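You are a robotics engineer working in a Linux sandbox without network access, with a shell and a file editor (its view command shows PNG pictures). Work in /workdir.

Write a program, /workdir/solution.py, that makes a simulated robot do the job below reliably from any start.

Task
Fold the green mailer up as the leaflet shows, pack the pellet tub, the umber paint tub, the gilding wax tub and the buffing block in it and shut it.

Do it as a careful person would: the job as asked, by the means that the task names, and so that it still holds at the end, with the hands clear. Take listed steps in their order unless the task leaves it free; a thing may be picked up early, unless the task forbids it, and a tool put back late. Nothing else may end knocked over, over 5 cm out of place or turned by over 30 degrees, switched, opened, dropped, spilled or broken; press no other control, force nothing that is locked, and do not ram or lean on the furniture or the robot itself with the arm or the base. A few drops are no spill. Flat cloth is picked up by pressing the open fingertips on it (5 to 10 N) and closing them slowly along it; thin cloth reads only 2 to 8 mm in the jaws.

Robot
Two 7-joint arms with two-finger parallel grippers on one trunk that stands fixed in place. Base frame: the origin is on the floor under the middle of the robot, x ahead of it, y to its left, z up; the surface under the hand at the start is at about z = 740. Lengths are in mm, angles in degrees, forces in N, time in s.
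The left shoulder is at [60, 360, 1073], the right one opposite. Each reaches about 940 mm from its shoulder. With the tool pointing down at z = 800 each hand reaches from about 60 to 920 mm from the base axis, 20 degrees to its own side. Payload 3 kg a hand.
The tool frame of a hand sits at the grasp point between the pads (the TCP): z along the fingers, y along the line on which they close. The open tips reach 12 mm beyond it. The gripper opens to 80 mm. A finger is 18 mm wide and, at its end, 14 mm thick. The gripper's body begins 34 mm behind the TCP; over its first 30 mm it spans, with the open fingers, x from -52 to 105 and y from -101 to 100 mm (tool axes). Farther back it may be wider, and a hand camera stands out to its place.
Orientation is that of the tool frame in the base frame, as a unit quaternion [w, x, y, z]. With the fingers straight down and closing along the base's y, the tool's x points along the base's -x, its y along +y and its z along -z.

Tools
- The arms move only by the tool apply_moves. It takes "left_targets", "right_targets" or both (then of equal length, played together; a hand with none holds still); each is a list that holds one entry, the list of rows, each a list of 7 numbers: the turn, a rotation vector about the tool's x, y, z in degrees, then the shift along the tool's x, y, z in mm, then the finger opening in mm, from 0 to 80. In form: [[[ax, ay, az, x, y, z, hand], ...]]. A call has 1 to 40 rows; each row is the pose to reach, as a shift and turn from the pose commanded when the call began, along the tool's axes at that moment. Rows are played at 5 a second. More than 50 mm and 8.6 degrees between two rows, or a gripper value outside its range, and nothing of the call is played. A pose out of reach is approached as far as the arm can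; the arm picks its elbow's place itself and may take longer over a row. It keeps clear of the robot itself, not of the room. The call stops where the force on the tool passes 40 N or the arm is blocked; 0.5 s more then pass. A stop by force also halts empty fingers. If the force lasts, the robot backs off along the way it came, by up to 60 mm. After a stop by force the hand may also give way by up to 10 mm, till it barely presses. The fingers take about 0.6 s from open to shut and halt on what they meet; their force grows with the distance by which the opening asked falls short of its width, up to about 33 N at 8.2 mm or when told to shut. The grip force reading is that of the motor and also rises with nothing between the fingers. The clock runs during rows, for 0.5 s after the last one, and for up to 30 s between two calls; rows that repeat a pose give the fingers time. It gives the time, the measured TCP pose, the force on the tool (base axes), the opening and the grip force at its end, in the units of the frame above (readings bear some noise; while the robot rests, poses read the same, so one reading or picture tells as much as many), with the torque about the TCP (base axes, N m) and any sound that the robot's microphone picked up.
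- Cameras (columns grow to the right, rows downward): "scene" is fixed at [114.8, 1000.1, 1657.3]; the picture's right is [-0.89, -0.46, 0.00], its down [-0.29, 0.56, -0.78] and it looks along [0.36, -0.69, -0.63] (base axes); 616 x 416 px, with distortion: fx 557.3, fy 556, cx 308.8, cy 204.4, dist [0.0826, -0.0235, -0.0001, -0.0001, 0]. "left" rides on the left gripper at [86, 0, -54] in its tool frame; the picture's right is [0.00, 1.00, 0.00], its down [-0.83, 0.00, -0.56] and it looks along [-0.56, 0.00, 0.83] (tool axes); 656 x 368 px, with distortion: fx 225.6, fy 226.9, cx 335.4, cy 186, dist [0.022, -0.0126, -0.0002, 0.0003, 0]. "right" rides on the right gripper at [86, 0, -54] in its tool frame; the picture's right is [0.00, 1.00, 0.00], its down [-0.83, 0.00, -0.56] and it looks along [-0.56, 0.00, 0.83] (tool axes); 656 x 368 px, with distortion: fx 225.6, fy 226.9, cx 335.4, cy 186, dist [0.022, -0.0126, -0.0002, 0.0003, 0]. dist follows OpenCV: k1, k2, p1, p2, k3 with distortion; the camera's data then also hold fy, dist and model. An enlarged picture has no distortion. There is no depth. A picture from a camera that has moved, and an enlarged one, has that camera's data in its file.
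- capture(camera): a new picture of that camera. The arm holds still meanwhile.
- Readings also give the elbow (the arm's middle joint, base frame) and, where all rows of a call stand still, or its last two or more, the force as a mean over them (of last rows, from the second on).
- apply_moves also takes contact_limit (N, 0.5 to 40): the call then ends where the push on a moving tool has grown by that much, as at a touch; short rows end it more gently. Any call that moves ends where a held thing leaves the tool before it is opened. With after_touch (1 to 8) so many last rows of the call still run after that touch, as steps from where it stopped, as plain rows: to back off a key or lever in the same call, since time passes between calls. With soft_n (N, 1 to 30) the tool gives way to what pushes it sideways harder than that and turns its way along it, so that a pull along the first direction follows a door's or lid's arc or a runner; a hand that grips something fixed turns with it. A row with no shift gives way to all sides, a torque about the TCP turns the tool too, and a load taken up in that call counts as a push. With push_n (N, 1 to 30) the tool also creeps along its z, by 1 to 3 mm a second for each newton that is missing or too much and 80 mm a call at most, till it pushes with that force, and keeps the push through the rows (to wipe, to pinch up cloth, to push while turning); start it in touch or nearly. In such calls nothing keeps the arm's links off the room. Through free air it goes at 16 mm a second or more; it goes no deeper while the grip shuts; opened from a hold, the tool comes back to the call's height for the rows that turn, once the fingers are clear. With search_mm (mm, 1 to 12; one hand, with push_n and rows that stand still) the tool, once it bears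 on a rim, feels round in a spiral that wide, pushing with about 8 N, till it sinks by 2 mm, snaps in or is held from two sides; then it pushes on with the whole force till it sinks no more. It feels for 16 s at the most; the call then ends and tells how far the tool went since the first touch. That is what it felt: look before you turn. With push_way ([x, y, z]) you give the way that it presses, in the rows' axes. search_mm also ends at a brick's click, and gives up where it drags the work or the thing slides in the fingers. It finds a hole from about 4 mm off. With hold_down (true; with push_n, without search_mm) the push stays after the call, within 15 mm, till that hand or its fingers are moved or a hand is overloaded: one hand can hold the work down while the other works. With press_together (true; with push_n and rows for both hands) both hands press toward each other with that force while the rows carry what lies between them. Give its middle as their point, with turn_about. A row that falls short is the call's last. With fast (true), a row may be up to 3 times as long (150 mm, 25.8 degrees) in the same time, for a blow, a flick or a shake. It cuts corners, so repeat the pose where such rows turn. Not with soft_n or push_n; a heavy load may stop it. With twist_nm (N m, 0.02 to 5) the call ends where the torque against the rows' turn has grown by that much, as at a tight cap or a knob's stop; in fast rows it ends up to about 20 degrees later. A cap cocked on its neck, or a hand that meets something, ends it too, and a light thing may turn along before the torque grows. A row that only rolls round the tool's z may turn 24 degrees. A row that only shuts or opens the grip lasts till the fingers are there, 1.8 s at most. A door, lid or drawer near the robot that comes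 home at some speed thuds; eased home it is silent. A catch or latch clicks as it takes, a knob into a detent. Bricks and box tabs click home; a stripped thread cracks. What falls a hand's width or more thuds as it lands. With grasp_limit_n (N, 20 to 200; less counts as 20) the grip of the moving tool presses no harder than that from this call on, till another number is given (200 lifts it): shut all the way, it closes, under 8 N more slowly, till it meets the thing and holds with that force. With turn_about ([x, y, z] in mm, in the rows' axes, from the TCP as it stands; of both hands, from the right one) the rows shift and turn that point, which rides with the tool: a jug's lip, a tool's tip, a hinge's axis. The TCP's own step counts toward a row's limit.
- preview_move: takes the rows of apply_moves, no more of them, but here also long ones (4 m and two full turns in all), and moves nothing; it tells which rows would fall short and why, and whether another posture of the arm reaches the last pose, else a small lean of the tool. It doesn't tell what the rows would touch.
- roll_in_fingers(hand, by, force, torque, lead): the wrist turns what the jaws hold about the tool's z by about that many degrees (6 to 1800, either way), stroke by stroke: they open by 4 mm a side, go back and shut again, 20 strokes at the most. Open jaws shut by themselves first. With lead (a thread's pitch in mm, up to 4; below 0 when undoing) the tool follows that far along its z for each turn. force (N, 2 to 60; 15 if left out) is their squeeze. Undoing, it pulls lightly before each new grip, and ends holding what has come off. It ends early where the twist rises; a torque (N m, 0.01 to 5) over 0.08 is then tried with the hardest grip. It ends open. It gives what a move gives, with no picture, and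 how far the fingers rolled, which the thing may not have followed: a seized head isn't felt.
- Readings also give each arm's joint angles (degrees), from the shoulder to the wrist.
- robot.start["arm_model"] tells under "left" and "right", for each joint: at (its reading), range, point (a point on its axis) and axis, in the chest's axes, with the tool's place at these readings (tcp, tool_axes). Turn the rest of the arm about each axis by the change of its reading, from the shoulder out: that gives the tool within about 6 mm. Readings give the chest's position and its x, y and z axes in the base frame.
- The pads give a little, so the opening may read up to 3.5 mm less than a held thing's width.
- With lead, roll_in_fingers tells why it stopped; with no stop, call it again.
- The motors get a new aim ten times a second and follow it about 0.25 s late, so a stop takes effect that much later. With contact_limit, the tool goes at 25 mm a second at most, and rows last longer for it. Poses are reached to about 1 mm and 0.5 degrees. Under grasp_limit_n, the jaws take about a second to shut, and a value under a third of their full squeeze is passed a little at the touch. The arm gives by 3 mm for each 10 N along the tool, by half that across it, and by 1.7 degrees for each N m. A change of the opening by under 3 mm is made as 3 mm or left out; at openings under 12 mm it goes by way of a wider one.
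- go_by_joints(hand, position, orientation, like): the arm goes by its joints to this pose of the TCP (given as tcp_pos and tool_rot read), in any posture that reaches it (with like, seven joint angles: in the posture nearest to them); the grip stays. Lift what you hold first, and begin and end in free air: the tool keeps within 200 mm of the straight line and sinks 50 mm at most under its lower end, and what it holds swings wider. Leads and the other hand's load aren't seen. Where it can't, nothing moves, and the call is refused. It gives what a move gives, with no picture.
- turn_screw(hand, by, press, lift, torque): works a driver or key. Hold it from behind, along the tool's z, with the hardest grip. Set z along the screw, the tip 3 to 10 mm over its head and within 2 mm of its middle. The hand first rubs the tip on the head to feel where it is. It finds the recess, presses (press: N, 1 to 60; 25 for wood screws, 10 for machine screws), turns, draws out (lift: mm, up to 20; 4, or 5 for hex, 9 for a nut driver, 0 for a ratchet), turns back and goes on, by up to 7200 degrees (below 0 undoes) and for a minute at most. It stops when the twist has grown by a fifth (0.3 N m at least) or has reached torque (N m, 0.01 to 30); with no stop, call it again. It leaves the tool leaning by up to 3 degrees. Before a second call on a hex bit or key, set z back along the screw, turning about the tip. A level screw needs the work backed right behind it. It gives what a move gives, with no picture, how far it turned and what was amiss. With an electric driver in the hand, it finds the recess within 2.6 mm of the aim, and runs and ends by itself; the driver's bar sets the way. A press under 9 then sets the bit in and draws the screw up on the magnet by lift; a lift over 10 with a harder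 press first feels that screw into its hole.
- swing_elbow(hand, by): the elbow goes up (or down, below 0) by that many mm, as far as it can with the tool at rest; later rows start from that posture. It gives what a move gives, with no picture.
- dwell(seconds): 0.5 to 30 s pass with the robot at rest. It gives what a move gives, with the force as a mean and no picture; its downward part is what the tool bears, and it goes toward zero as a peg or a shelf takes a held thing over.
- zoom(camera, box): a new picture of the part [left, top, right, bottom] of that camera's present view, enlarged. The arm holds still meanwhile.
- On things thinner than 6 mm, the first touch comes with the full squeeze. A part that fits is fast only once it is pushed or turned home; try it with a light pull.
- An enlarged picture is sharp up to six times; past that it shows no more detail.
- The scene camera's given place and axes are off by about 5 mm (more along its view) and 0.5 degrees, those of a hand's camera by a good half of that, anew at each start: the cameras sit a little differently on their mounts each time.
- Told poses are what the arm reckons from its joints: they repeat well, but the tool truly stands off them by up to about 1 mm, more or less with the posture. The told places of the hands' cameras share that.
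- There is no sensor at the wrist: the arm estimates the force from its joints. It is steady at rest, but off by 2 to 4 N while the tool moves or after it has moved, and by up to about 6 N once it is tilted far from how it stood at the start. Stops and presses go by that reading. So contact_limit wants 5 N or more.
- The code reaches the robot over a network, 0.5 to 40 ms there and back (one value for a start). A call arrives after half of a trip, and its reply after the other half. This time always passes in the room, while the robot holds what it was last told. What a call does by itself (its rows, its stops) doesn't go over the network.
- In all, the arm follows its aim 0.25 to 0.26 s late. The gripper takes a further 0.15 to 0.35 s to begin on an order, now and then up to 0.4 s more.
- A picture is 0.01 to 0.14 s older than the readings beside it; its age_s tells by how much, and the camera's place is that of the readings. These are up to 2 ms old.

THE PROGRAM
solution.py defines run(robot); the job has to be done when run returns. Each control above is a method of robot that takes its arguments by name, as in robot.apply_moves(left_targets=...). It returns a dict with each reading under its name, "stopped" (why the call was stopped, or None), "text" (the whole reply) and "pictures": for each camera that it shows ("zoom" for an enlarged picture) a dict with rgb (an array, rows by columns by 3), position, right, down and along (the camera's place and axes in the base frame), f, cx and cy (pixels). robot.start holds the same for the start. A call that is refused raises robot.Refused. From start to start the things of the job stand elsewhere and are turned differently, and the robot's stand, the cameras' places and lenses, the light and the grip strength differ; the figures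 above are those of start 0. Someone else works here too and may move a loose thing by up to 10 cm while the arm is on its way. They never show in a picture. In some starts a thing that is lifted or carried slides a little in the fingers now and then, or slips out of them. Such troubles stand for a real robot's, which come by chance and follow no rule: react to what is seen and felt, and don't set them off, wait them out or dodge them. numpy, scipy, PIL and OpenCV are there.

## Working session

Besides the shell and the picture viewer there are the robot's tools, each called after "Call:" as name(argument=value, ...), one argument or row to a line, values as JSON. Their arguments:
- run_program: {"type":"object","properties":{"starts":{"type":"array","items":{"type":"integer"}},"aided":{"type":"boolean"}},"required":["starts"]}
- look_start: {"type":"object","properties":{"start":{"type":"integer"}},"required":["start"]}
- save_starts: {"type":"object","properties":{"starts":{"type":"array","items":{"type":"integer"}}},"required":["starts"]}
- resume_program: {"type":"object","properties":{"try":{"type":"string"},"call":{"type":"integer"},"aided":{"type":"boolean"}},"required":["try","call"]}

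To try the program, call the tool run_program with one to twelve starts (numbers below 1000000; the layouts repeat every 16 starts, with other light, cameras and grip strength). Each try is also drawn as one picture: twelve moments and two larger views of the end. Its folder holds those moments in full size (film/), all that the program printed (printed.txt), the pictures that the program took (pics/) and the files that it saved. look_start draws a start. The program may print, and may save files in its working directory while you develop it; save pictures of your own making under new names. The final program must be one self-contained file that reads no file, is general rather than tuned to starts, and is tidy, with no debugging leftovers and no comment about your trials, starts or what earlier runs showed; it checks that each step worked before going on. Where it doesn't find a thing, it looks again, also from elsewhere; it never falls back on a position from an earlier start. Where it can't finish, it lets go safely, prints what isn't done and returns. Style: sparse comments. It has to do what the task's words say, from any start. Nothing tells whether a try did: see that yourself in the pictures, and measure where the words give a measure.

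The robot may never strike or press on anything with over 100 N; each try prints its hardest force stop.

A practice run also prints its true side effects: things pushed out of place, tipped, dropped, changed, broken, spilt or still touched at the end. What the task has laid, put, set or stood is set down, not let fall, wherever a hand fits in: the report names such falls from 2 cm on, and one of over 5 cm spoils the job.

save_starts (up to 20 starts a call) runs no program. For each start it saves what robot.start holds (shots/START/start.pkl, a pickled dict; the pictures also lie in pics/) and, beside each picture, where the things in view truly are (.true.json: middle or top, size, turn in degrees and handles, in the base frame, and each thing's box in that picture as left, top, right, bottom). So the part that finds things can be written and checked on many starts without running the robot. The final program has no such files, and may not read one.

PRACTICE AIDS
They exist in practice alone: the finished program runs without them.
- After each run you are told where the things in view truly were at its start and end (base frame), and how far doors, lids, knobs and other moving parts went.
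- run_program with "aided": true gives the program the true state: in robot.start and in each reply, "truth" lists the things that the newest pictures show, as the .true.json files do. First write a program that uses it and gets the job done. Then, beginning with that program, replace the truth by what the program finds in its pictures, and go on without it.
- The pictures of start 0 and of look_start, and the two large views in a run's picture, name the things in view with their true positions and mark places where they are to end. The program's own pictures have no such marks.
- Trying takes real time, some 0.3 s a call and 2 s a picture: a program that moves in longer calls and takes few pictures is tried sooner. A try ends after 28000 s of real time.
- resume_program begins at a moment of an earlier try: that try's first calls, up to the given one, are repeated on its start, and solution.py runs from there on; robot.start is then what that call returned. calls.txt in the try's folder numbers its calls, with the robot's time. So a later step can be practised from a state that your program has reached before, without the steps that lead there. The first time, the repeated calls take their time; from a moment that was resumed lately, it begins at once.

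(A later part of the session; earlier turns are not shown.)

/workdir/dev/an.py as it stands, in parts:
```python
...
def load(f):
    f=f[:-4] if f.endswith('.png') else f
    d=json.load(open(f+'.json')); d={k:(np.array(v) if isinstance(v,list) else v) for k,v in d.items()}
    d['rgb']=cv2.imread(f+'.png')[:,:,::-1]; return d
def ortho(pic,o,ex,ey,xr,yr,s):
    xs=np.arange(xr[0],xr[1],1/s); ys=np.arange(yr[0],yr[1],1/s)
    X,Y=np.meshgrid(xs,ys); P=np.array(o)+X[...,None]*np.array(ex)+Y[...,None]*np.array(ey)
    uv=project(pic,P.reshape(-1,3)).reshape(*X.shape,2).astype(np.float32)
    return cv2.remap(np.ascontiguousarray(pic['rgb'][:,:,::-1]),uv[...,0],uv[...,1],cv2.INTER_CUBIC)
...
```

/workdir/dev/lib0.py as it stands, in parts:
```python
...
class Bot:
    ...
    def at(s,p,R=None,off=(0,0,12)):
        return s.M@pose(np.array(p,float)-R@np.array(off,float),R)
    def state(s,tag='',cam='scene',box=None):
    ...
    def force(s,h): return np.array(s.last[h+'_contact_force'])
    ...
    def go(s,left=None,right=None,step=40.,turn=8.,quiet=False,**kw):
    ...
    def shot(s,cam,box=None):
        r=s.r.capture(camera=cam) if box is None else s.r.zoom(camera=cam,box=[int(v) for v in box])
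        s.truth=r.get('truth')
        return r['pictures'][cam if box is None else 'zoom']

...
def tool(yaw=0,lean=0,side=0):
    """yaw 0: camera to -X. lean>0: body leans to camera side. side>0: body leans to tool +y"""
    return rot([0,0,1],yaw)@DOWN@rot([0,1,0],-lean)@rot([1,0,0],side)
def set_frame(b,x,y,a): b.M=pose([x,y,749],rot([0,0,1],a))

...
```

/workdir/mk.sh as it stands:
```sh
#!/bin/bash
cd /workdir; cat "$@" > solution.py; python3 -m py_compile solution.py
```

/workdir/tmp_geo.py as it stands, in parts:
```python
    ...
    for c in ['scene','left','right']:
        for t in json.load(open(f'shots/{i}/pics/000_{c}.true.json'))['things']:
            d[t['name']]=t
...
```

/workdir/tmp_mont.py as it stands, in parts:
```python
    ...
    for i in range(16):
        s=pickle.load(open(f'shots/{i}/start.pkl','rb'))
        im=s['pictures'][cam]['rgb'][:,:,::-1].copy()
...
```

Call:
resume_program(
  try="runs/013_start9",
  call=8,
  aided=true,
)

```text
start 9: the program ran to its end; ended at 52 s after 16 calls; force stops 0; side effects: kit box is still touched; picture: runs/014_start9/film.png
truly, at the start (base frame, mm): green mailer middle [548.0, 164.0, 750.0], turned -89.0 degrees; pellet tub middle [699.0, 447.0, 764.0], turned -168.0 degrees; green mailer inside top [552.0, 164.0, 752.0], turned -89.0 degrees; umber paint tub middle [690.0, -82.0, 762.0], turned 137.0 degrees; gilding wax tub middle [480.0, -99.0, 760.0], turned 167.0 degrees; buffing block middle [696.0, -161.0, 760.0], turned -86.0 degrees; green mailer left outer wall middle [545.0, 291.0, 750.0], turned to 0.0 degrees (shut 90.0, open 0.0); green mailer left front ear middle [458.0, 283.0, 750.0], turned to -0.0 degrees (shut 90.0, open 0.0); green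 mailer left wall top middle [544.0, 324.0, 750.0], turned to -0.0 degrees (shut 90.0, open 0.0); green mailer left inner wall middle [543.0, 355.0, 750.0], turned to -0.0 degrees (shut 90.0, open 0.0); green mailer front wall middle [460.0, 162.0, 750.0], turned to 0.0 degrees (shut 90.0, open 0.0); green mailer left back ear middle [632.0, 287.0, 750.0], turned to 0.0 degrees (shut 90.0, open 0.0); green mailer right inner wall middle [552.0, -28.0, 750.0], turned to -0.0 degrees (shut 90.0, open 0.0); green mailer back wall middle [636.0, 166.0, 750.0], turned to -0.0 degrees (shut 90.0, open 0.0); packing board middle [639.0, 166.0, 744.0], turned -89.0 degrees; green mailer right wall top middle [551.0, 4.0, 750.0], turned to -0.0 degrees (shut 90.0, open 0.0)
truly, at the end (base frame, mm): green mailer middle [496.0, 162.0, 750.0], turned -88.0 degrees; pellet tub middle [699.0, 447.0, 764.0], turned -168.0 degrees; green mailer inside top [500.0, 162.0, 752.0], turned -88.0 degrees; umber paint tub middle [690.0, -82.0, 762.0], turned 137.0 degrees; gilding wax tub middle [480.0, -99.0, 760.0], turned 167.0 degrees; buffing block middle [696.0, -161.0, 760.0], turned -86.0 degrees; green mailer front wall middle [423.0, 160.0, 776.0], turned to 62.3 degrees (shut 90.0, open 0.0); green mailer back wall middle [584.0, 164.0, 750.0], turned to 0.0 degrees (shut 90.0, open 0.0); green mailer left outer wall middle [492.0, 289.0, 751.0], turned to 0.7 degrees (shut 90.0, open 0.0); green mailer right front ear middle [428.0, 39.0, 775.0], turned to 0.0 degrees (shut 90.0, open 0.0); green mailer left back ear middle [579.0, 285.0, 751.0], turned to 0.0 degrees (shut 90.0, open 0.0); packing board middle [639.0, 166.0, 744.0], turned -89.0 degrees; green mailer left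 front ear middle [420.0, 281.0, 775.0], turned to 0.0 degrees (shut 90.0, open 0.0); green mailer left wall top middle [491.0, 322.0, 751.0], turned to -0.0 degrees (shut 90.0, open 0.0); green mailer right outer wall middle [500.0, 34.0, 751.0], turned to 0.6 degrees (shut 90.0, open 0.0); green mailer lid middle [670.0, 167.0, 750.0], turned to -0.0 degrees (shut 90.0, open 0.0)
truly, parts that move: green mailer left outer wall turns from 90 (shut) to 0 (open) degrees: 0 at the start, 0 to 0.7 on the way, 0.7 at the end; green mailer left front ear turns from 90 (shut) to 0 (open) degrees: -0 at the start, -0 to -0 on the way, 0 at the end; green mailer left wall top turns from 90 (shut) to 0 (open) degrees: -0 at the start, -0 to -0 on the way, -0 at the end; green mailer left inner wall turns from 90 (shut) to 0 (open) degrees: -0 at the start, -0 to -0 on the way, -0 at the end; green mailer front wall turns from 90 (shut) to 0 (open) degrees: 0 at the start, 0 to 121 on the way, 62.3 at the end; green mailer left back ear turns from 90 (shut) to 0 (open) degrees: 0 at the start, 0 to 0 on the way, 0 at the end; green mailer right inner wall turns from 90 (shut) to 0 (open) degrees: -0 at the start, -0 to -0 on the way, -0 at the end; green mailer back wall turns from 90 (shut) to 0 (open) degrees: -0 at the start, -0 to 3.1 on the way, 0 at the end
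t18.6 l p[17.5 19.7  5.7] err 5.7/0.2 F[-4.7  2.3 15.6] w80 c251/67 
t24.1 r p[-119.6  -24.7  -12.6] err 1.4/0.2 F[-3.4  0.3 -3. ] w0 c67/67 
t25.6 r p[-113.7  -25.2   10.2] err 2.2/0.2 F[-4.2 -0.2 -7.2] w0 c69/67 
## push20 M[496.0, 162.0, 754.0] y2.0 t3 BW=3 FW=14
t27.1 r p[-115.1  -25.1   -5.9] err 1.2/0.2 F[-2.6 -0.5 -4.6] w0 c65/67 
## rel M[496.0, 162.0, 750.0] y2.0 t0 FW=8
t29.2 r p[-102.8  -24.8   28.7] err 1.9/0.2 F[-4.5 -1.8 -4. ] w0 c61/67 
## push45 M[496.0, 162.0, 753.0] y2.0 t3 BW=3 FW=37 LOW=1 ROW=1
t31.0 r p[-114.   -24.9   -5.1] err 0.7/0.2 F[-1.1  0.2 -1.7] w0 c65/67 
## rel M[496.0, 162.0, 750.0] y2.0 t0 FW=16 LOW=1 ROW=1
t33.5 r p[-85.7 -24.8  40.1] err 1.9/0.3 F[-6.   0.6 -3.8] w0 c43/67 
## push70 M[496.0, 162.0, 752.0] y2.0 t1 BW=1 FW=63 LOW=1 ROW=1
t35.4 r p[-114.4  -24.9   -4.8] err 1.1/0.2 F[-0.8 -0.3 -1.5] w0 c65/67 
## rel M[496.0, 162.0, 750.0] y2.0 t0 FW=30 LOW=1 ROW=1
t38.3 r p[-69.  -25.1  44.2] err 1.7/0.2 F[-4.7  0.2 -2. ] w0 c27/67 
## push90 M[496.0, 162.0, 750.0] y2.0 t0 FW=86 LOW=1 ROW=1
t40.4 r p[-114.4  -25.    -5.6] err 0.5/0.2 F[-0.5  0.5 -1. ] w0 c65/67 
## rel M[496.0, 162.0, 750.0] y2.0 t0 FW=42 LOW=1 ROW=1
t43.8 r p[-52.4 -24.8  43. ] err 2.3/0.2 F[-7.  -1.3 -0.1] w0 c10/67 
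## push110 M[496.0, 162.0, 750.0] y2.0 t0 FW=106 LOW=1 ROW=1
t46.1 r p[-114.5  -25.3   -5.8] err 0.7/0.2 F[-0.8 -1.  -0.2] w0 c65/67 
## rel M[496.0, 162.0, 750.0] y2.0 t0 FW=54 LOW=1 ROW=1
t49.8 r p[-40.6 -23.4  38. ] err 2.8/0.3 F[-3.6  0.8  0.2] w0 c0/67 
## push125 M[496.0, 162.0, 750.0] y2.0 t0 FW=121 LOW=1 ROW=1
t52.3 r p[-114.6  -25.    -5.2] err 0.9/0.2 F[-1.1 -0.4 -3.2] w0 c65/67 
## rel M[496.0, 162.0, 750.0] y2.0 t0 FW=62 LOW=1 ROW=1
```

```bash
cd /workdir
tail -3 runs/014_start9/calls.txt
cat > dev/e2.py <<'E'

def run(robot):
    b=Bot(robot); set_frame(b,496,162,2)
    RL=tool(180,20); o=(9,0,12)
    b.cmd['left']=b.at([24,20,-3],RL,o)
    def R(x,z,lean=0): return b.at([x,-45,z],tool(0,lean),(-9,0,12))
    def arc(A,a0=40):
        pts=[]
        for a in list(range(a0,A,10))+[A]*3:
            c,s=np.cos(np.radians(a)),np.sin(np.radians(a))
            pts.append(R(-59-48*c-1.5*s,1.5+48*s-1.5*c,40))
        return pts
    pts=arc(125)
    for k,w in enumerate((0,0,10,30)):
        b.go(right=pts,step=20,quiet=True); b.state('push',cam=None)
        if w: b.last=robot.dwell(seconds=w); print(b.force('right'))
        b.go(right=pts[::-2]+[pts[0]]*2,step=20,quiet=True); b.state('rel %d'%w,cam=None)
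    for A in (150,175):
        pts=arc(A)
        b.go(right=pts,step=20); b.state('push',cam=None)
        b.go(right=pts[::-2]+[pts[0]]*2,step=20); b.state('rel',cam=None)
    # unfold
    b.go(right=[R(-120,75,20),R(-25,75,20),R(-25,40,20)],quiet=True)
    for x,z in ((-75,40),(-90,22),(-95,6)):
        b.go(right=[R(x+17,z,20)]*3,step=10); b.state('open',cam=None)
        b.go(right=[R(-60,45,20),R(-25,40,20)]+[R(-25,40,20)]*2,step=10,quiet=True); b.state('rel',cam=None)
E
./mk.sh dev/lib0.py dev/e2.py
```

```text
22 49.8 s apply_moves
23 52.3 s apply_moves
24 52.4 s capture
```

Call:
resume_program(
  try="runs/014_start9",
  call=23,
  aided=true,
)

```text
start 9: the program ran to its end; ended at 138 s after 21 calls; force stops 4, the hardest at 71 N; side effects: kit box front is still touched; picture: runs/015_start9/film.png
truly, at the start (base frame, mm): green mailer middle [548.0, 164.0, 750.0], turned -89.0 degrees; pellet tub middle [699.0, 447.0, 764.0], turned -168.0 degrees; green mailer inside top [552.0, 164.0, 752.0], turned -89.0 degrees; umber paint tub middle [690.0, -82.0, 762.0], turned 137.0 degrees; gilding wax tub middle [480.0, -99.0, 760.0], turned 167.0 degrees; buffing block middle [696.0, -161.0, 760.0], turned -86.0 degrees; green mailer left outer wall middle [545.0, 291.0, 750.0], turned to 0.0 degrees (shut 90.0, open 0.0); green mailer left front ear middle [458.0, 283.0, 750.0], turned to -0.0 degrees (shut 90.0, open 0.0); green mailer left wall top middle [544.0, 324.0, 750.0], turned to -0.0 degrees (shut 90.0, open 0.0); green mailer left inner wall middle [543.0, 355.0, 750.0], turned to -0.0 degrees (shut 90.0, open 0.0); green mailer front wall middle [460.0, 162.0, 750.0], turned to 0.0 degrees (shut 90.0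, open 0.0); green mailer left back ear middle [632.0, 287.0, 750.0], turned to 0.0 degrees (shut 90.0, open 0.0); green mailer right inner wall middle [552.0, -28.0, 750.0], turned to -0.0 degrees (shut 90.0, open 0.0); green mailer back wall middle [636.0, 166.0, 750.0], turned to -0.0 degrees (shut 90.0, open 0.0); packing board middle [639.0, 166.0, 744.0], turned -89.0 degrees; green mailer right wall top middle [551.0, 4.0, 750.0], turned to -0.0 degrees (shut 90.0, open 0.0)
truly, at the end (base frame, mm): green mailer middle [565.0, 174.0, 751.0], turned -83.0 degrees; pellet tub middle [699.0, 447.0, 764.0], turned -168.0 degrees; green mailer inside top [569.0, 174.0, 752.0], turned -83.0 degrees; umber paint tub middle [690.0, -82.0, 762.0], turned 137.0 degrees; gilding wax tub middle [480.0, -99.0, 760.0], turned 167.0 degrees; buffing block middle [696.0, -161.0, 760.0], turned -86.0 degrees; green mailer front wall middle [492.0, 165.0, 775.0], turned to 58.1 degrees (shut 90.0, open 0.0); green mailer right front ear middle [506.0, 44.0, 773.0], turned to -2.3 degrees (shut 90.0, open 0.0); green mailer left front ear middle [477.0, 285.0, 773.0], turned to -2.3 degrees (shut 90.0, open 0.0); packing board middle [639.0, 166.0, 744.0], turned -89.0 degrees; green mailer left outer wall middle [550.0, 300.0, 751.0], turned to 0.1 degrees (shut 90.0, open 0.0); green mailer back wall middle [653.0, 184.0, 751.0], turned to -0.1 degrees (shut 90.0, open 0.0); green mailer right outer wall middle [581.0, 47.0, 751.0], turned to 0.3 degrees (shut 90.0, open 0.0); green mailer left wall top middle [546.0, 332.0, 751.0], turned to 0.0 degrees (shut 90.0, open 0.0); green mailer right wall top middle [585.0, 15.0, 751.0], turned to 0.0 degrees (shut 90.0, open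 0.0); green mailer left back ear middle [637.0, 304.0, 751.0], turned to 0.0 degrees (shut 90.0, open 0.0)
truly, parts that move: green mailer left outer wall turns from 90 (shut) to 0 (open) degrees: 0 at the start, 0 to 0.7 on the way, 0.1 at the end; green mailer left front ear turns from 90 (shut) to 0 (open) degrees: -0 at the start, -7.2 to -0 on the way, -2.3 at the end; green mailer left wall top turns from 90 (shut) to 0 (open) degrees: -0 at the start, -0 to -0 on the way, 0 at the end; green mailer left inner wall turns from 90 (shut) to 0 (open) degrees: -0 at the start, -0 to -0 on the way, -0 at the end; green mailer front wall turns from 90 (shut) to 0 (open) degrees: 0 at the start, 0 to 137.2 on the way, 58.1 at the end; green mailer left back ear turns from 90 (shut) to 0 (open) degrees: 0 at the start, 0 to 0 on the way, 0 at the end; green mailer right inner wall turns from 90 (shut) to 0 (open) degrees: -0 at the start, -0 to -0 on the way, -0 at the end; green mailer back wall turns from 90 (shut) to 0 (open) degrees: -0 at the start, -0.1 to 3.1 on the way, -0.1 at the end
## push M[496.0, 162.0, 750.0] y2.0 t0 FW=125 LOW=1 ROW=1
## rel 0 M[496.0, 162.0, 750.0] y2.0 t0 FW=67 LOW=1 ROW=1
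## push M[496.0, 162.0, 750.0] y2.0 t0 FW=125 LOW=1 ROW=1
## rel 0 M[496.0, 162.0, 750.0] y2.0 t0 FW=70 LOW=1 ROW=1
## push M[496.0, 162.0, 750.0] y2.0 t0 FW=125 LOW=1 ROW=1
[-5.4  0.  -0.5]
## rel 10 M[496.0, 162.0, 750.0] y2.0 t0 FW=74 LOW=1 ROW=1
## push M[496.0, 162.0, 750.0] y2.0 t0 FW=125 LOW=1 ROW=1
[-3.4  0.3 -0.5]
## rel 30 M[496.0, 162.0, 750.0] y2.0 t0 FW=74 LOW=1 ROW=1
  >> stopped in row 13 (left hand): the force on the tool passed its limit at 40 N (the readings are from after the stop); the commanded pose is now the measured one
t116.8 r p[-30.7 -44.1  30.1] err 0.0/0.0 F[-1.5  1.2  3. ] w0 c124/77 STOP
## push M[498.0, 163.0, 750.0] y2.0 t0 FW=136 LFE=-3 RFE=-3
t119.1 r p[-103.   -45.6   23.3] err 2.3/0.4 F[ 0.2 -1.8 -2.2] w0 c165/77 
## rel M[498.0, 163.0, 750.0] y2.0 t0 FW=78
  >> stopped in row 16 (right hand): the force on the tool passed its limit at 71 N (the readings are from after the stop); the commanded pose is now the measured one
t122.7 r p[-21.7 -42.6  24.2] err 0.0/0.0 F[-2.6  1.1  4.1] w0 c126/77 STOP
## push M[511.0, 165.0, 750.0] y4.0 t0 FW=137 LFE=-7 RFE=-7
  >> stopped in row 3 (right hand): the force on the tool passed its limit at 48 N (the readings are from after the stop); the commanded pose is now the measured one
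t123.7 r p[-19.3 -41.4  24. ] err 0.0/0.0 F[-1.9 -1.9  5.3] w0 c126/77 STOP
## rel M[513.0, 166.0, 750.0] y4.0 t0 FW=137 LFE=-6 RFE=-6
SHORT right 34.0 0.1
  >> right hand out of reach, approached as far as the arm can: row 6 (row 6: the arm would meet the other arm; short by 9.0 mm and 0.0 degrees)
  >> stopped in row 6 (right hand): the force on the tool passed its limit at 43 N (the readings are from after the stop); the commanded pose is now the measured one
t127.1 r p[-65.4 -42.7  49.1] err 0.0/0.0 F[-1.5 -1.1  2. ] w0 c144/77 STOP
## open M[524.0, 170.0, 750.0] y5.0 t0 FW=61 LFE=-2 RFE=-2
## rel M[568.0, 174.0, 751.0] y7.0 t0 FW=44 LFE=-2 RFE=-2
t131.1 r p[-81.2 -45.4  18.9] err 0.5/0.2 F[-0.5 -0.8 -1.2] w0 c173/77 
## open M[567.0, 174.0, 751.0] y7.0 t0 FW=53 LFE=-2 RFE=-2
## rel M[566.0, 174.0, 751.0] y7.0 t0 FW=55 LFE=-2 RFE=-2
t135.8 r p[-86.8 -45.5   2.5] err 0.8/0.1 F[-0.9  0.2 -0.9] w0 c172/66 
## open M[566.0, 174.0, 751.0] y7.0 t0 FW=56 LFE=-2 RFE=-2
## rel M[565.0, 174.0, 751.0] y7.0 t0 FW=58 LFE=-2 RFE=-2
```

```bash
cd /workdir
cat > tmp.py <<'E'
from dev.an import *
ims=[]
for i in range(16):
    st=pickle.load(open(f'shots/{i}/start.pkl','rb'))
    d={}
    for c in ['scene','left','right']:
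        for t in json.load(open(f'shots/{i}/pics/000_{c}.true.json'))['things']: d[t['name']]=t
    s=.36; xr=(-560,640); yr=(-1080,-200)
    out=None
    for c in ['scene','left']:
        p=st['pictures'][c]
        im=ortho(p,[0,0,745],[0,-1,0],[-1,0,0],(-640,560),yr,s)
        if out is None: out=im
    for x in range(300,1100,100): cv2.line(out,(0,int((1080-x)*s)),(12,int((1080-x)*s)),(0,0,255),1); cv2.putText(out,str(x),(14,int((1080-x)*s)+4),0,.3,(0,0,255))
    cv2.putText(out,str(i),(380,25),0,0.8,(0,0,255),2)
    ims.append(out)
cv2.imwrite('pics/a.png',np.vstack([np.hstack(ims[r*4:r*4+4]) for r in range(4)]))
E
python3 tmp.py
```

```text
(no output)
```

View /workdir/pics/a.png

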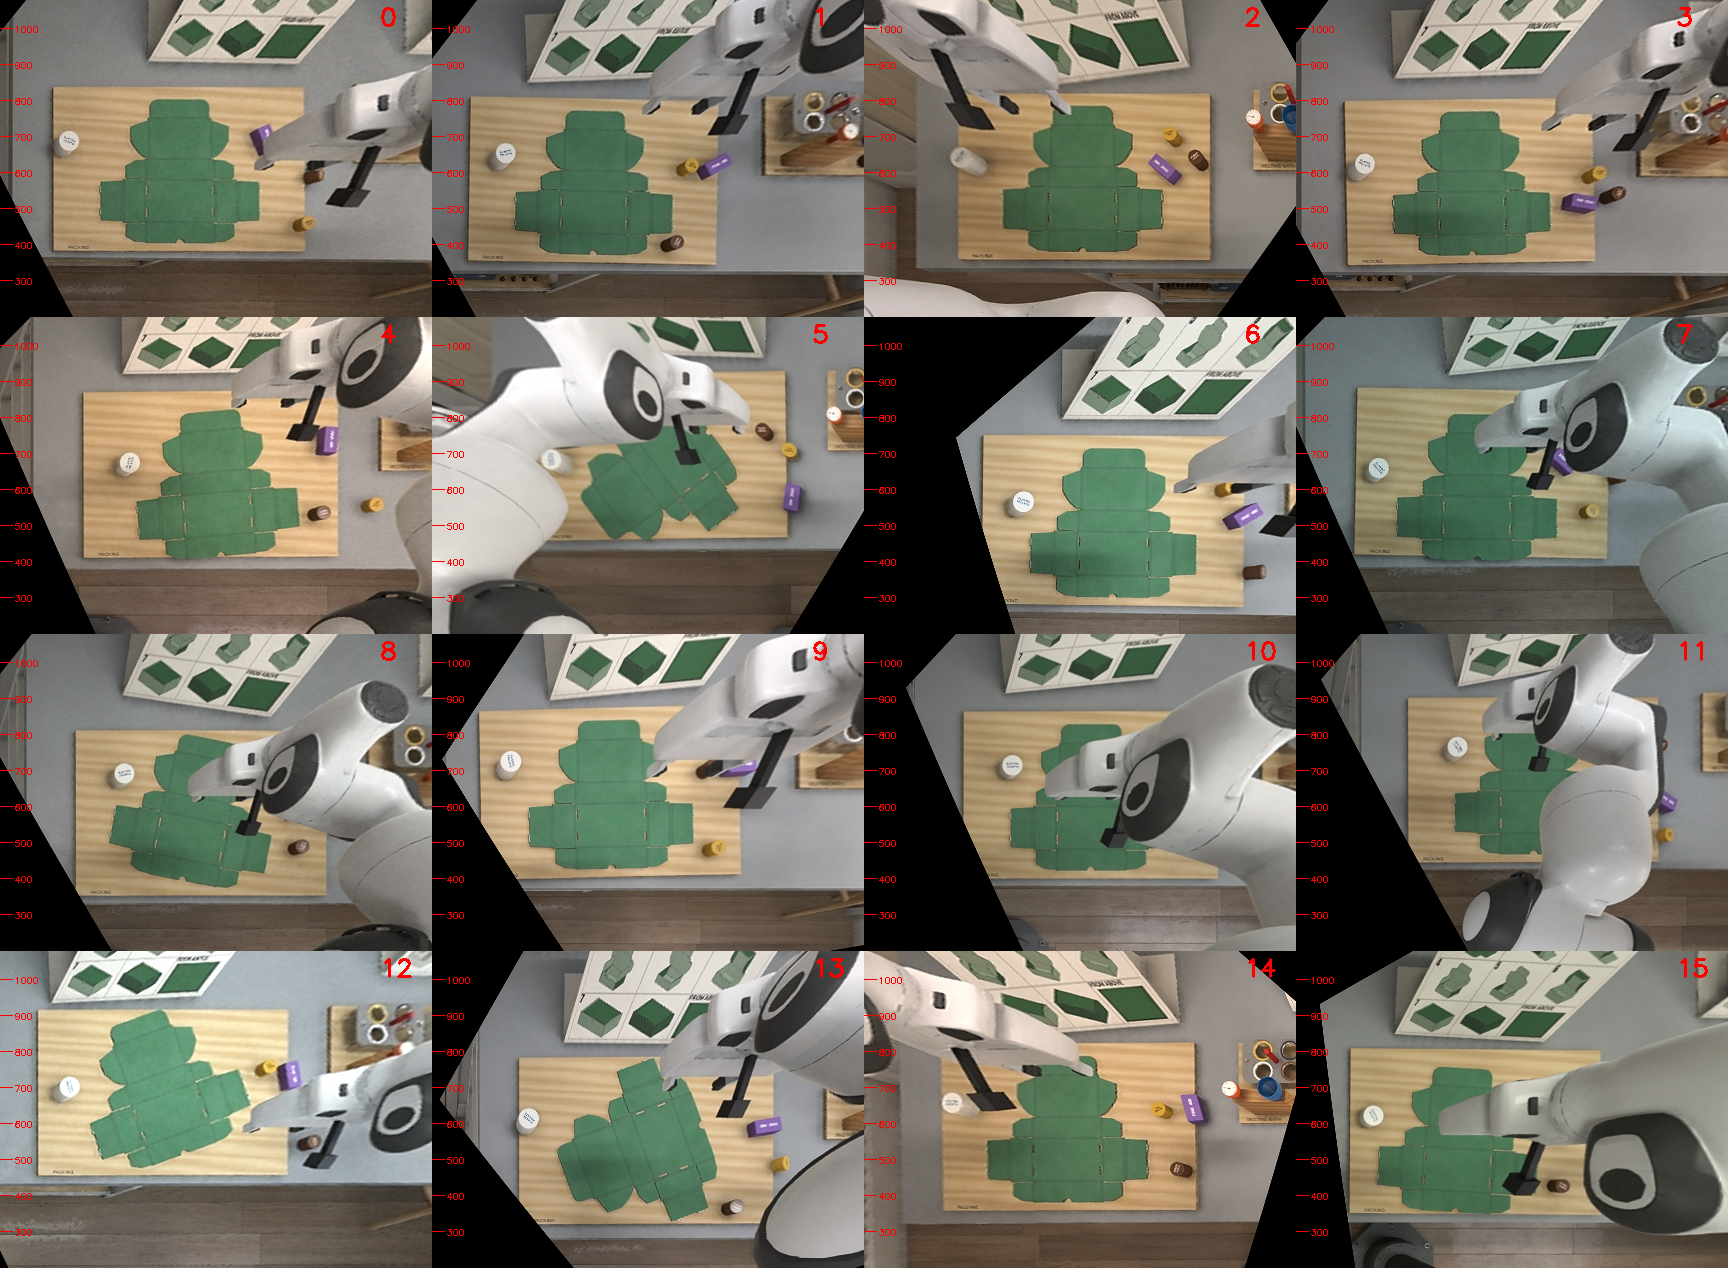

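```bash
cd /workdir && ls && cat dev/lib0.py
```

```text
__pycache__
dev
mk.sh
mont.py
pics
runs
shots
solution.py
start0
tmp.py
tmp_geo.py
tmp_mont.py
import json, pickle, time
import numpy as np, cv2
from scipy.spatial.transform import Rotation as Rot, Slerp

def unit(v):
    v=np.asarray(v,float); return v/np.linalg.norm(v)
def pose(p,R):
    T=np.eye(4); T[:3,:3]=R; T[:3,3]=p; return T
def frame(z,x):
    z=unit(z); x=unit(np.asarray(x,float)-z*np.dot(x,z)); return np.column_stack([x,np.cross(z,x),z])
def rot(axis,deg): return Rot.from_rotvec(unit(axis)*np.radians(deg)).as_matrix()
DOWN=frame([0,0,-1],[-1,0,0])
def read_pose(r,h):
    w,x,y,z=r[h+'_tool_rot']; return pose(r[h+'_tcp_pos'],Rot.from_quat([x,y,z,w]).as_matrix())
def blend(A,B,t):
    rv=Rot.from_matrix(A[:3,:3].T@B[:3,:3]).as_rotvec()
    return pose(A[:3,3]*(1-t)+B[:3,3]*t,A[:3,:3]@Rot.from_rotvec(rv*t).as_matrix())
def gap(A,B):
    return np.linalg.norm(A[:3,3]-B[:3,3]),np.degrees(Rot.from_matrix(A[:3,:3].T@B[:3,:3]).magnitude())

class Bot:
    def __init__(s,robot):
        s.r=robot; s.last=robot.start; s.M=np.eye(4); s.k={h:Kin(robot.start if 'arm_model' in robot.start else pickle.load(open('/workdir/shots/9/start.pkl','rb')),h) for h in ('left','right')}
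        s.cmd={h:read_pose(robot.start,h) for h in ('left','right')}
        s.grip={h:float(np.clip(robot.start[h+'_grip_width'],0,80)) for h in s.cmd}
        for h in s.grip:
            if s.grip[h]<1.5: s.grip[h]=0.0
    def pose(s,h): return read_pose(s.last,h)
    def tip(s,h): return (np.linalg.inv(s.M)@s.pose(h)@[0,0,12,1])[:3]
    def at(s,p,R=None,off=(0,0,12)):
        return s.M@pose(np.array(p,float)-R@np.array(off,float),R)
    def state(s,tag='',cam='scene',box=None):
        if cam: s.shot(cam,box)
        else: s.truth=s.last.get('truth')
        o=[]
        for t in s.truth or []:
            n=t['name']
            if n=='green mailer': o.insert(0,f"M{t['centre']} y{t['yaw']+90} t{t['tilt']}")
            elif 'now' in t and abs(t['now'])>0.5: o.append(''.join(w[0] for w in n.split()[2:]).upper()+f"={t['now']:.0f}")
        print('##',tag,' '.join(o[:1]+sorted(o[1:])))
    def q(s,h): return np.array(s.last[h+'_joint angles'])
    def clear(s): return '%d/%s'%clearance(s.k['left'],s.q('left'),s.k['right'],s.q('right'))
    def force(s,h): return np.array(s.last[h+'_contact_force'])
    def rows(s,h,seq):
        inv=np.linalg.inv(s.cmd[h]); out=[]
        for T,g in seq:
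            D=inv@T
            out.append([float(v) for v in (*np.degrees(Rot.from_matrix(D[:3,:3]).as_rotvec()),*D[:3,3],g)])
        return out
    def go(s,left=None,right=None,step=40.,turn=8.,quiet=False,**kw):
        plan={}
        for h,p in (('left',left),('right',right)):
            if p is None: continue
            if not isinstance(p,list): p=[p]
            g=s.grip[h]; q=[]
            for w in p:
                if isinstance(w,tuple): T,g=w
                else: T=w
                q.append((s.cmd[h] if T is None else T,g))
            plan[h]=q
        n=max(len(q) for q in plan.values())
        for q in plan.values(): q+= [q[-1]]*(n-len(q))
        seq={h:[] for h in plan}; prev={h:(s.cmd[h],s.grip[h]) for h in plan}
        for i in range(n):
            k=1
            for h in plan:
                d,a=gap(prev[h][0],plan[h][i][0]); k=max(k,int(np.ceil(d/step-1e-6)),int(np.ceil(a/turn-1e-6)))
            for h in plan:
                for j in range(1,k+1):
                    seq[h].append((blend(prev[h][0],plan[h][i][0],j/k),plan[h][i][1]))
                prev[h]=plan[h][i]
        N=len(next(iter(seq.values())))
        for a in range(0,N,40):
            args={h+'_targets':[s.rows(h,seq[h][a:a+40])] for h in seq}
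            s.last=r=s.r.apply_moves(**args,**kw)
            for h in seq: s.cmd[h],s.grip[h]=seq[h][a:a+40][-1]
            for h in seq:
                d,an=gap(s.cmd[h],s.pose(h))
                if (d>6+0.5*np.linalg.norm(s.force(h)) or an>6) and 'push_n' not in kw and not r['stopped']: print('SHORT',h,round(d,1),round(an,1)); s.cmd[h]=s.pose(h)
            extra=[l for l in r['text'].split('\n') if not l.startswith(('time_s','left_','right_','chest','left joints','right joints'))]
            extra=[l for l in extra if not l.startswith('stops so far')]
            if extra: print('  >>',' | '.join(extra)[:400])
            if r['stopped'] or 'push_n' in kw or 'soft_n' in kw:
                for h in (s.cmd if r['stopped'] and 'force on the tool' in r['stopped'] else seq): s.cmd[h]=s.pose(h)
            if not quiet:
                for h in seq:
                    d,an=gap(s.cmd[h],s.pose(h))
                    print(f"t{r['time_s']:.1f} {h[0]} p{np.round(s.tip(h),1)} err {d:.1f}/{an:.1f} F{s.force(h)} w{r[h+'_grip_width']:.0f} c{s.clear()}",'STOP' if r['stopped'] else '')
            if r['stopped']: return r
        return r
    def shot(s,cam,box=None):
        r=s.r.capture(camera=cam) if box is None else s.r.zoom(camera=cam,box=[int(v) for v in box])
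        s.truth=r.get('truth')
        return r['pictures'][cam if box is None else 'zoom']

def project(pic,P):
    P=np.atleast_2d(np.asarray(P,float))-pic['position']
    x,y,z=P@pic['right'],P@pic['down'],P@pic['along']
    x,y=x/z,y/z
    if 'dist' in pic:
        k1,k2,p1,p2,k3=pic['dist']; r2=x*x+y*y; k=1+k1*r2+k2*r2**2+k3*r2**3
        x,y=x*k+2*p1*x*y+p2*(r2+2*x*x),y*k+p1*(r2+2*y*y)+2*p2*x*y
    return np.column_stack([pic['f']*x+pic['cx'],pic.get('fy',pic['f'])*y+pic['cy']])

def tool(yaw=0,lean=0,side=0):
    """yaw 0: camera to -X. lean>0: body leans to camera side. side>0: body leans to tool +y"""
    return rot([0,0,1],yaw)@DOWN@rot([0,1,0],-lean)@rot([1,0,0],side)
def set_frame(b,x,y,a): b.M=pose([x,y,749],rot([0,0,1],a))

class Kin:
    def __init__(s,start,h):
        m=start['arm_model'][h]; C=np.array(start['chest axes']).T; c=np.array(start['chest position'])
        s.q0=np.array(m['at']); s.lim=np.array(m['range'])
        s.P=P=np.array(m['point'])@C.T+c; A=np.array(m['axis'])@C.T; s.A=A=A/np.linalg.norm(A,axis=1)[:,None]
        s.T0=T=read_pose(start,h)
        W=P[4]; f=A[4]*np.sign(A[4]@(W-P[3])); n=A[5]
        b=[(2,P[0]+(P[2]-P[0])*t,65) for t in np.linspace(0,.8,5)]
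        b+=[(3,P[3]+A[3]*t,62) for t in (-55,0,55)]
        b+=[(4,W-f*t,57) for t in (340,300,260,220)]
        b+=[(4,W-f*t+n*o,r) for t,o,r in ((180,35,50),(140,65,40),(100,80,35),(60,85,35),(0,80,48))]
        b+=[(5,W+n*o,50) for o in (-5,40)]
        up=-T[:3,2]
        b+=[(5,T[:3,3]+up*t,47) for t in (175,210,230)]+[(5,(W+T[:3,3]+up*207)/2,50)]
        b+=[(6,T[:3,3]+up*t,46) for t in (125,150)]
        loc=[((0,y,z),r) for y in (-78,-52,-26,0,26,52,78) for z,r in ((-57,26),(-82,29))]+[((-36,0,-64),25),((95,0,-66),21),((60,0,-83),8)]
        loc+=[((-40,-45,-128),30),((0,75,-112),22)]
        b+=[(6,T[:3,:3]@p+T[:3,3],r) for p,r in loc]
        s.link=np.array([k for k,_,_ in b]); s.C=np.array([p for _,p,_ in b]); s.r=np.array([r for *_,r in b],float)
    def chain(s,q):
        T=np.eye(4); out=[]
        for a,p,d in zip(s.A,s.P,np.radians(q-s.q0)):
            R=cv2.Rodrigues(a*d)[0]; T=T@pose(p-R@p,R); out.append(T)
        return np.array(out)
    def balls(s,q):
        G=s.chain(q)[s.link]; return np.einsum('nij,nj->ni',G[:,:3,:3],s.C)+G[:,:3,3]
    def ik(s,T,q,it=60):
        q=np.array(q,float)
        for _ in range(it):
            G=s.chain(q); E=G[-1]@s.T0
            e=np.r_[(T[:3,3]-E[:3,3])/300,cv2.Rodrigues(T[:3,:3]@E[:3,:3].T)[0].ravel()]
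            if np.abs(e).max()<5e-4: return q,True
            a=np.einsum('nij,nj->ni',G[:,:3,:3],s.A); p=np.einsum('nij,nj->ni',G[:,:3,:3],s.P)+G[:,:3,3]
            J=np.vstack([np.cross(a,E[:3,3]-p).T/300,a.T])
            e*=min(1,.15/np.linalg.norm(e))
            q=np.clip(q+np.degrees(J.T@np.linalg.solve(J@J.T+1e-3*np.eye(6),e)),s.lim[:,0]+2,s.lim[:,1]-2)
        return q,False
def clearance(kl,ql,kr,qr):
    d=np.linalg.norm(kl.balls(ql)[:,None]-kr.balls(qr)[None],axis=2)-kl.r[:,None]-kr.r[None]
    i,j=np.unravel_index(d.argmin(),d.shape); return round(d.min()),f'{kl.link[i]+1}{kr.link[j]+1}'
def ang(b,name):
    v=[t['now'] for t in b.last['truth'] if t['name']=='green mailer '+name]
    return v[0] if v else None
def true_frame(b):
    t=[t for t in b.last['truth'] if t['name']=='green mailer'][0]
    set_frame(b,t['centre'][0],t['centre'][1],t['yaw']+90)
def look(b,cam,P,w=100,tag=None):
    p0=b.r.start['pictures'].get(cam) if cam=='scene' else None
    if cam=='scene': pic=b.scene
    else:
        T=b.pose(cam); R=T[:3,:3]; pic=dict(position=T[:3,3]+R@[86,0,-54],right=R@[0,1,0],down=R@[-.827,0,-.562],along=R@[-.562,0,.827],f=225.6,cx=335.4,cy=186)
    u,v=project(pic,(b.M@[*P,1])[:3])[0]; h=w*.56
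    u=np.clip(u,w/2,610-w/2); v=np.clip(v,h/2,366-h/2)
    return b.shot(cam,[u-w/2,v-h/2,u+w/2,v+h/2])
```

```bash
cd /workdir && ls dev runs && cat dev/e2.py && cat dev/an.py && cat mk.sh
```

```text
dev:
an.py
e1.py
e2.py
lib0.py

runs:
002_start9
003_start9
004_start9
005_start9
006_start9
007_start9
008_start9
009_start9
010_start9
011_start9
012_start9
013_start9
014_start9
015_start9

def run(robot):
    b=Bot(robot); set_frame(b,496,162,2)
    RL=tool(180,20); o=(9,0,12)
    b.cmd['left']=b.at([24,20,-3],RL,o)
    def R(x,z,lean=0): return b.at([x,-45,z],tool(0,lean),(-9,0,12))
    def arc(A,a0=40):
        pts=[]
        for a in list(range(a0,A,10))+[A]*3:
            c,s=np.cos(np.radians(a)),np.sin(np.radians(a))
            pts.append(R(-59-48*c-1.5*s,1.5+48*s-1.5*c,40))
        return pts
    pts=arc(125)
    for k,w in enumerate((0,0,10,30)):
        b.go(right=pts,step=20,quiet=True); b.state('push',cam=None)
        if w: b.last=robot.dwell(seconds=w); print(b.force('right'))
        b.go(right=pts[::-2]+[pts[0]]*2,step=20,quiet=True); b.state('rel %d'%w,cam=None)
    for A in (150,175):
        pts=arc(A)
        b.go(right=pts,step=20); b.state('push',cam=None)
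        b.go(right=pts[::-2]+[pts[0]]*2,step=20); b.state('rel',cam=None)
    # unfold
    b.go(right=[R(-120,75,20),R(-25,75,20),R(-25,40,20)],quiet=True)
    for x,z in ((-75,40),(-90,22),(-95,6)):
        b.go(right=[R(x+17,z,20)]*3,step=10); b.state('open',cam=None)
        b.go(right=[R(-60,45,20),R(-25,40,20)]+[R(-25,40,20)]*2,step=10,quiet=True); b.state('rel',cam=None)
import sys; sys.path.insert(0,'/workdir/dev')
from lib0 import *
def load(f):
    f=f[:-4] if f.endswith('.png') else f
    d=json.load(open(f+'.json')); d={k:(np.array(v) if isinstance(v,list) else v) for k,v in d.items()}
    d['rgb']=cv2.imread(f+'.png')[:,:,::-1]; return d
def ortho(pic,o,ex,ey,xr,yr,s):
    xs=np.arange(xr[0],xr[1],1/s); ys=np.arange(yr[0],yr[1],1/s)
    X,Y=np.meshgrid(xs,ys); P=np.array(o)+X[...,None]*np.array(ex)+Y[...,None]*np.array(ey)
    uv=project(pic,P.reshape(-1,3)).reshape(*X.shape,2).astype(np.float32)
    return cv2.remap(np.ascontiguousarray(pic['rgb'][:,:,::-1]),uv[...,0],uv[...,1],cv2.INTER_CUBIC)
def grid(im,xr,yr,s,d=10):
    o=im.copy()
    for x in range(int(np.ceil(xr[0]/d))*d,int(xr[1]),d):
        u=int(round((x-xr[0])*s)); cv2.line(o,(u,0),(u,im.shape[0]),(0,0,255),1)
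    for y in range(int(np.ceil(yr[0]/d))*d,int(yr[1]),d):
        v=int(round((y-yr[0])*s)); cv2.line(o,(0,v),(im.shape[1],v),(0,0,255),1)
    o=cv2.addWeighted(o,.25,im,.75,0)
    for x in range(int(np.ceil(xr[0]/d/2))*d*2,int(xr[1]),2*d): cv2.putText(o,str(x),(int((x-xr[0])*s)-10,12),0,.4,(255,0,0),1)
    for y in range(int(np.ceil(yr[0]/d/2))*d*2,int(yr[1]),2*d): cv2.putText(o,str(y),(0,int((y-yr[0])*s)+4),0,.4,(255,0,0),1)
    return o
#!/bin/bash
cd /workdir; cat "$@" > solution.py; python3 -m py_compile solution.py
```

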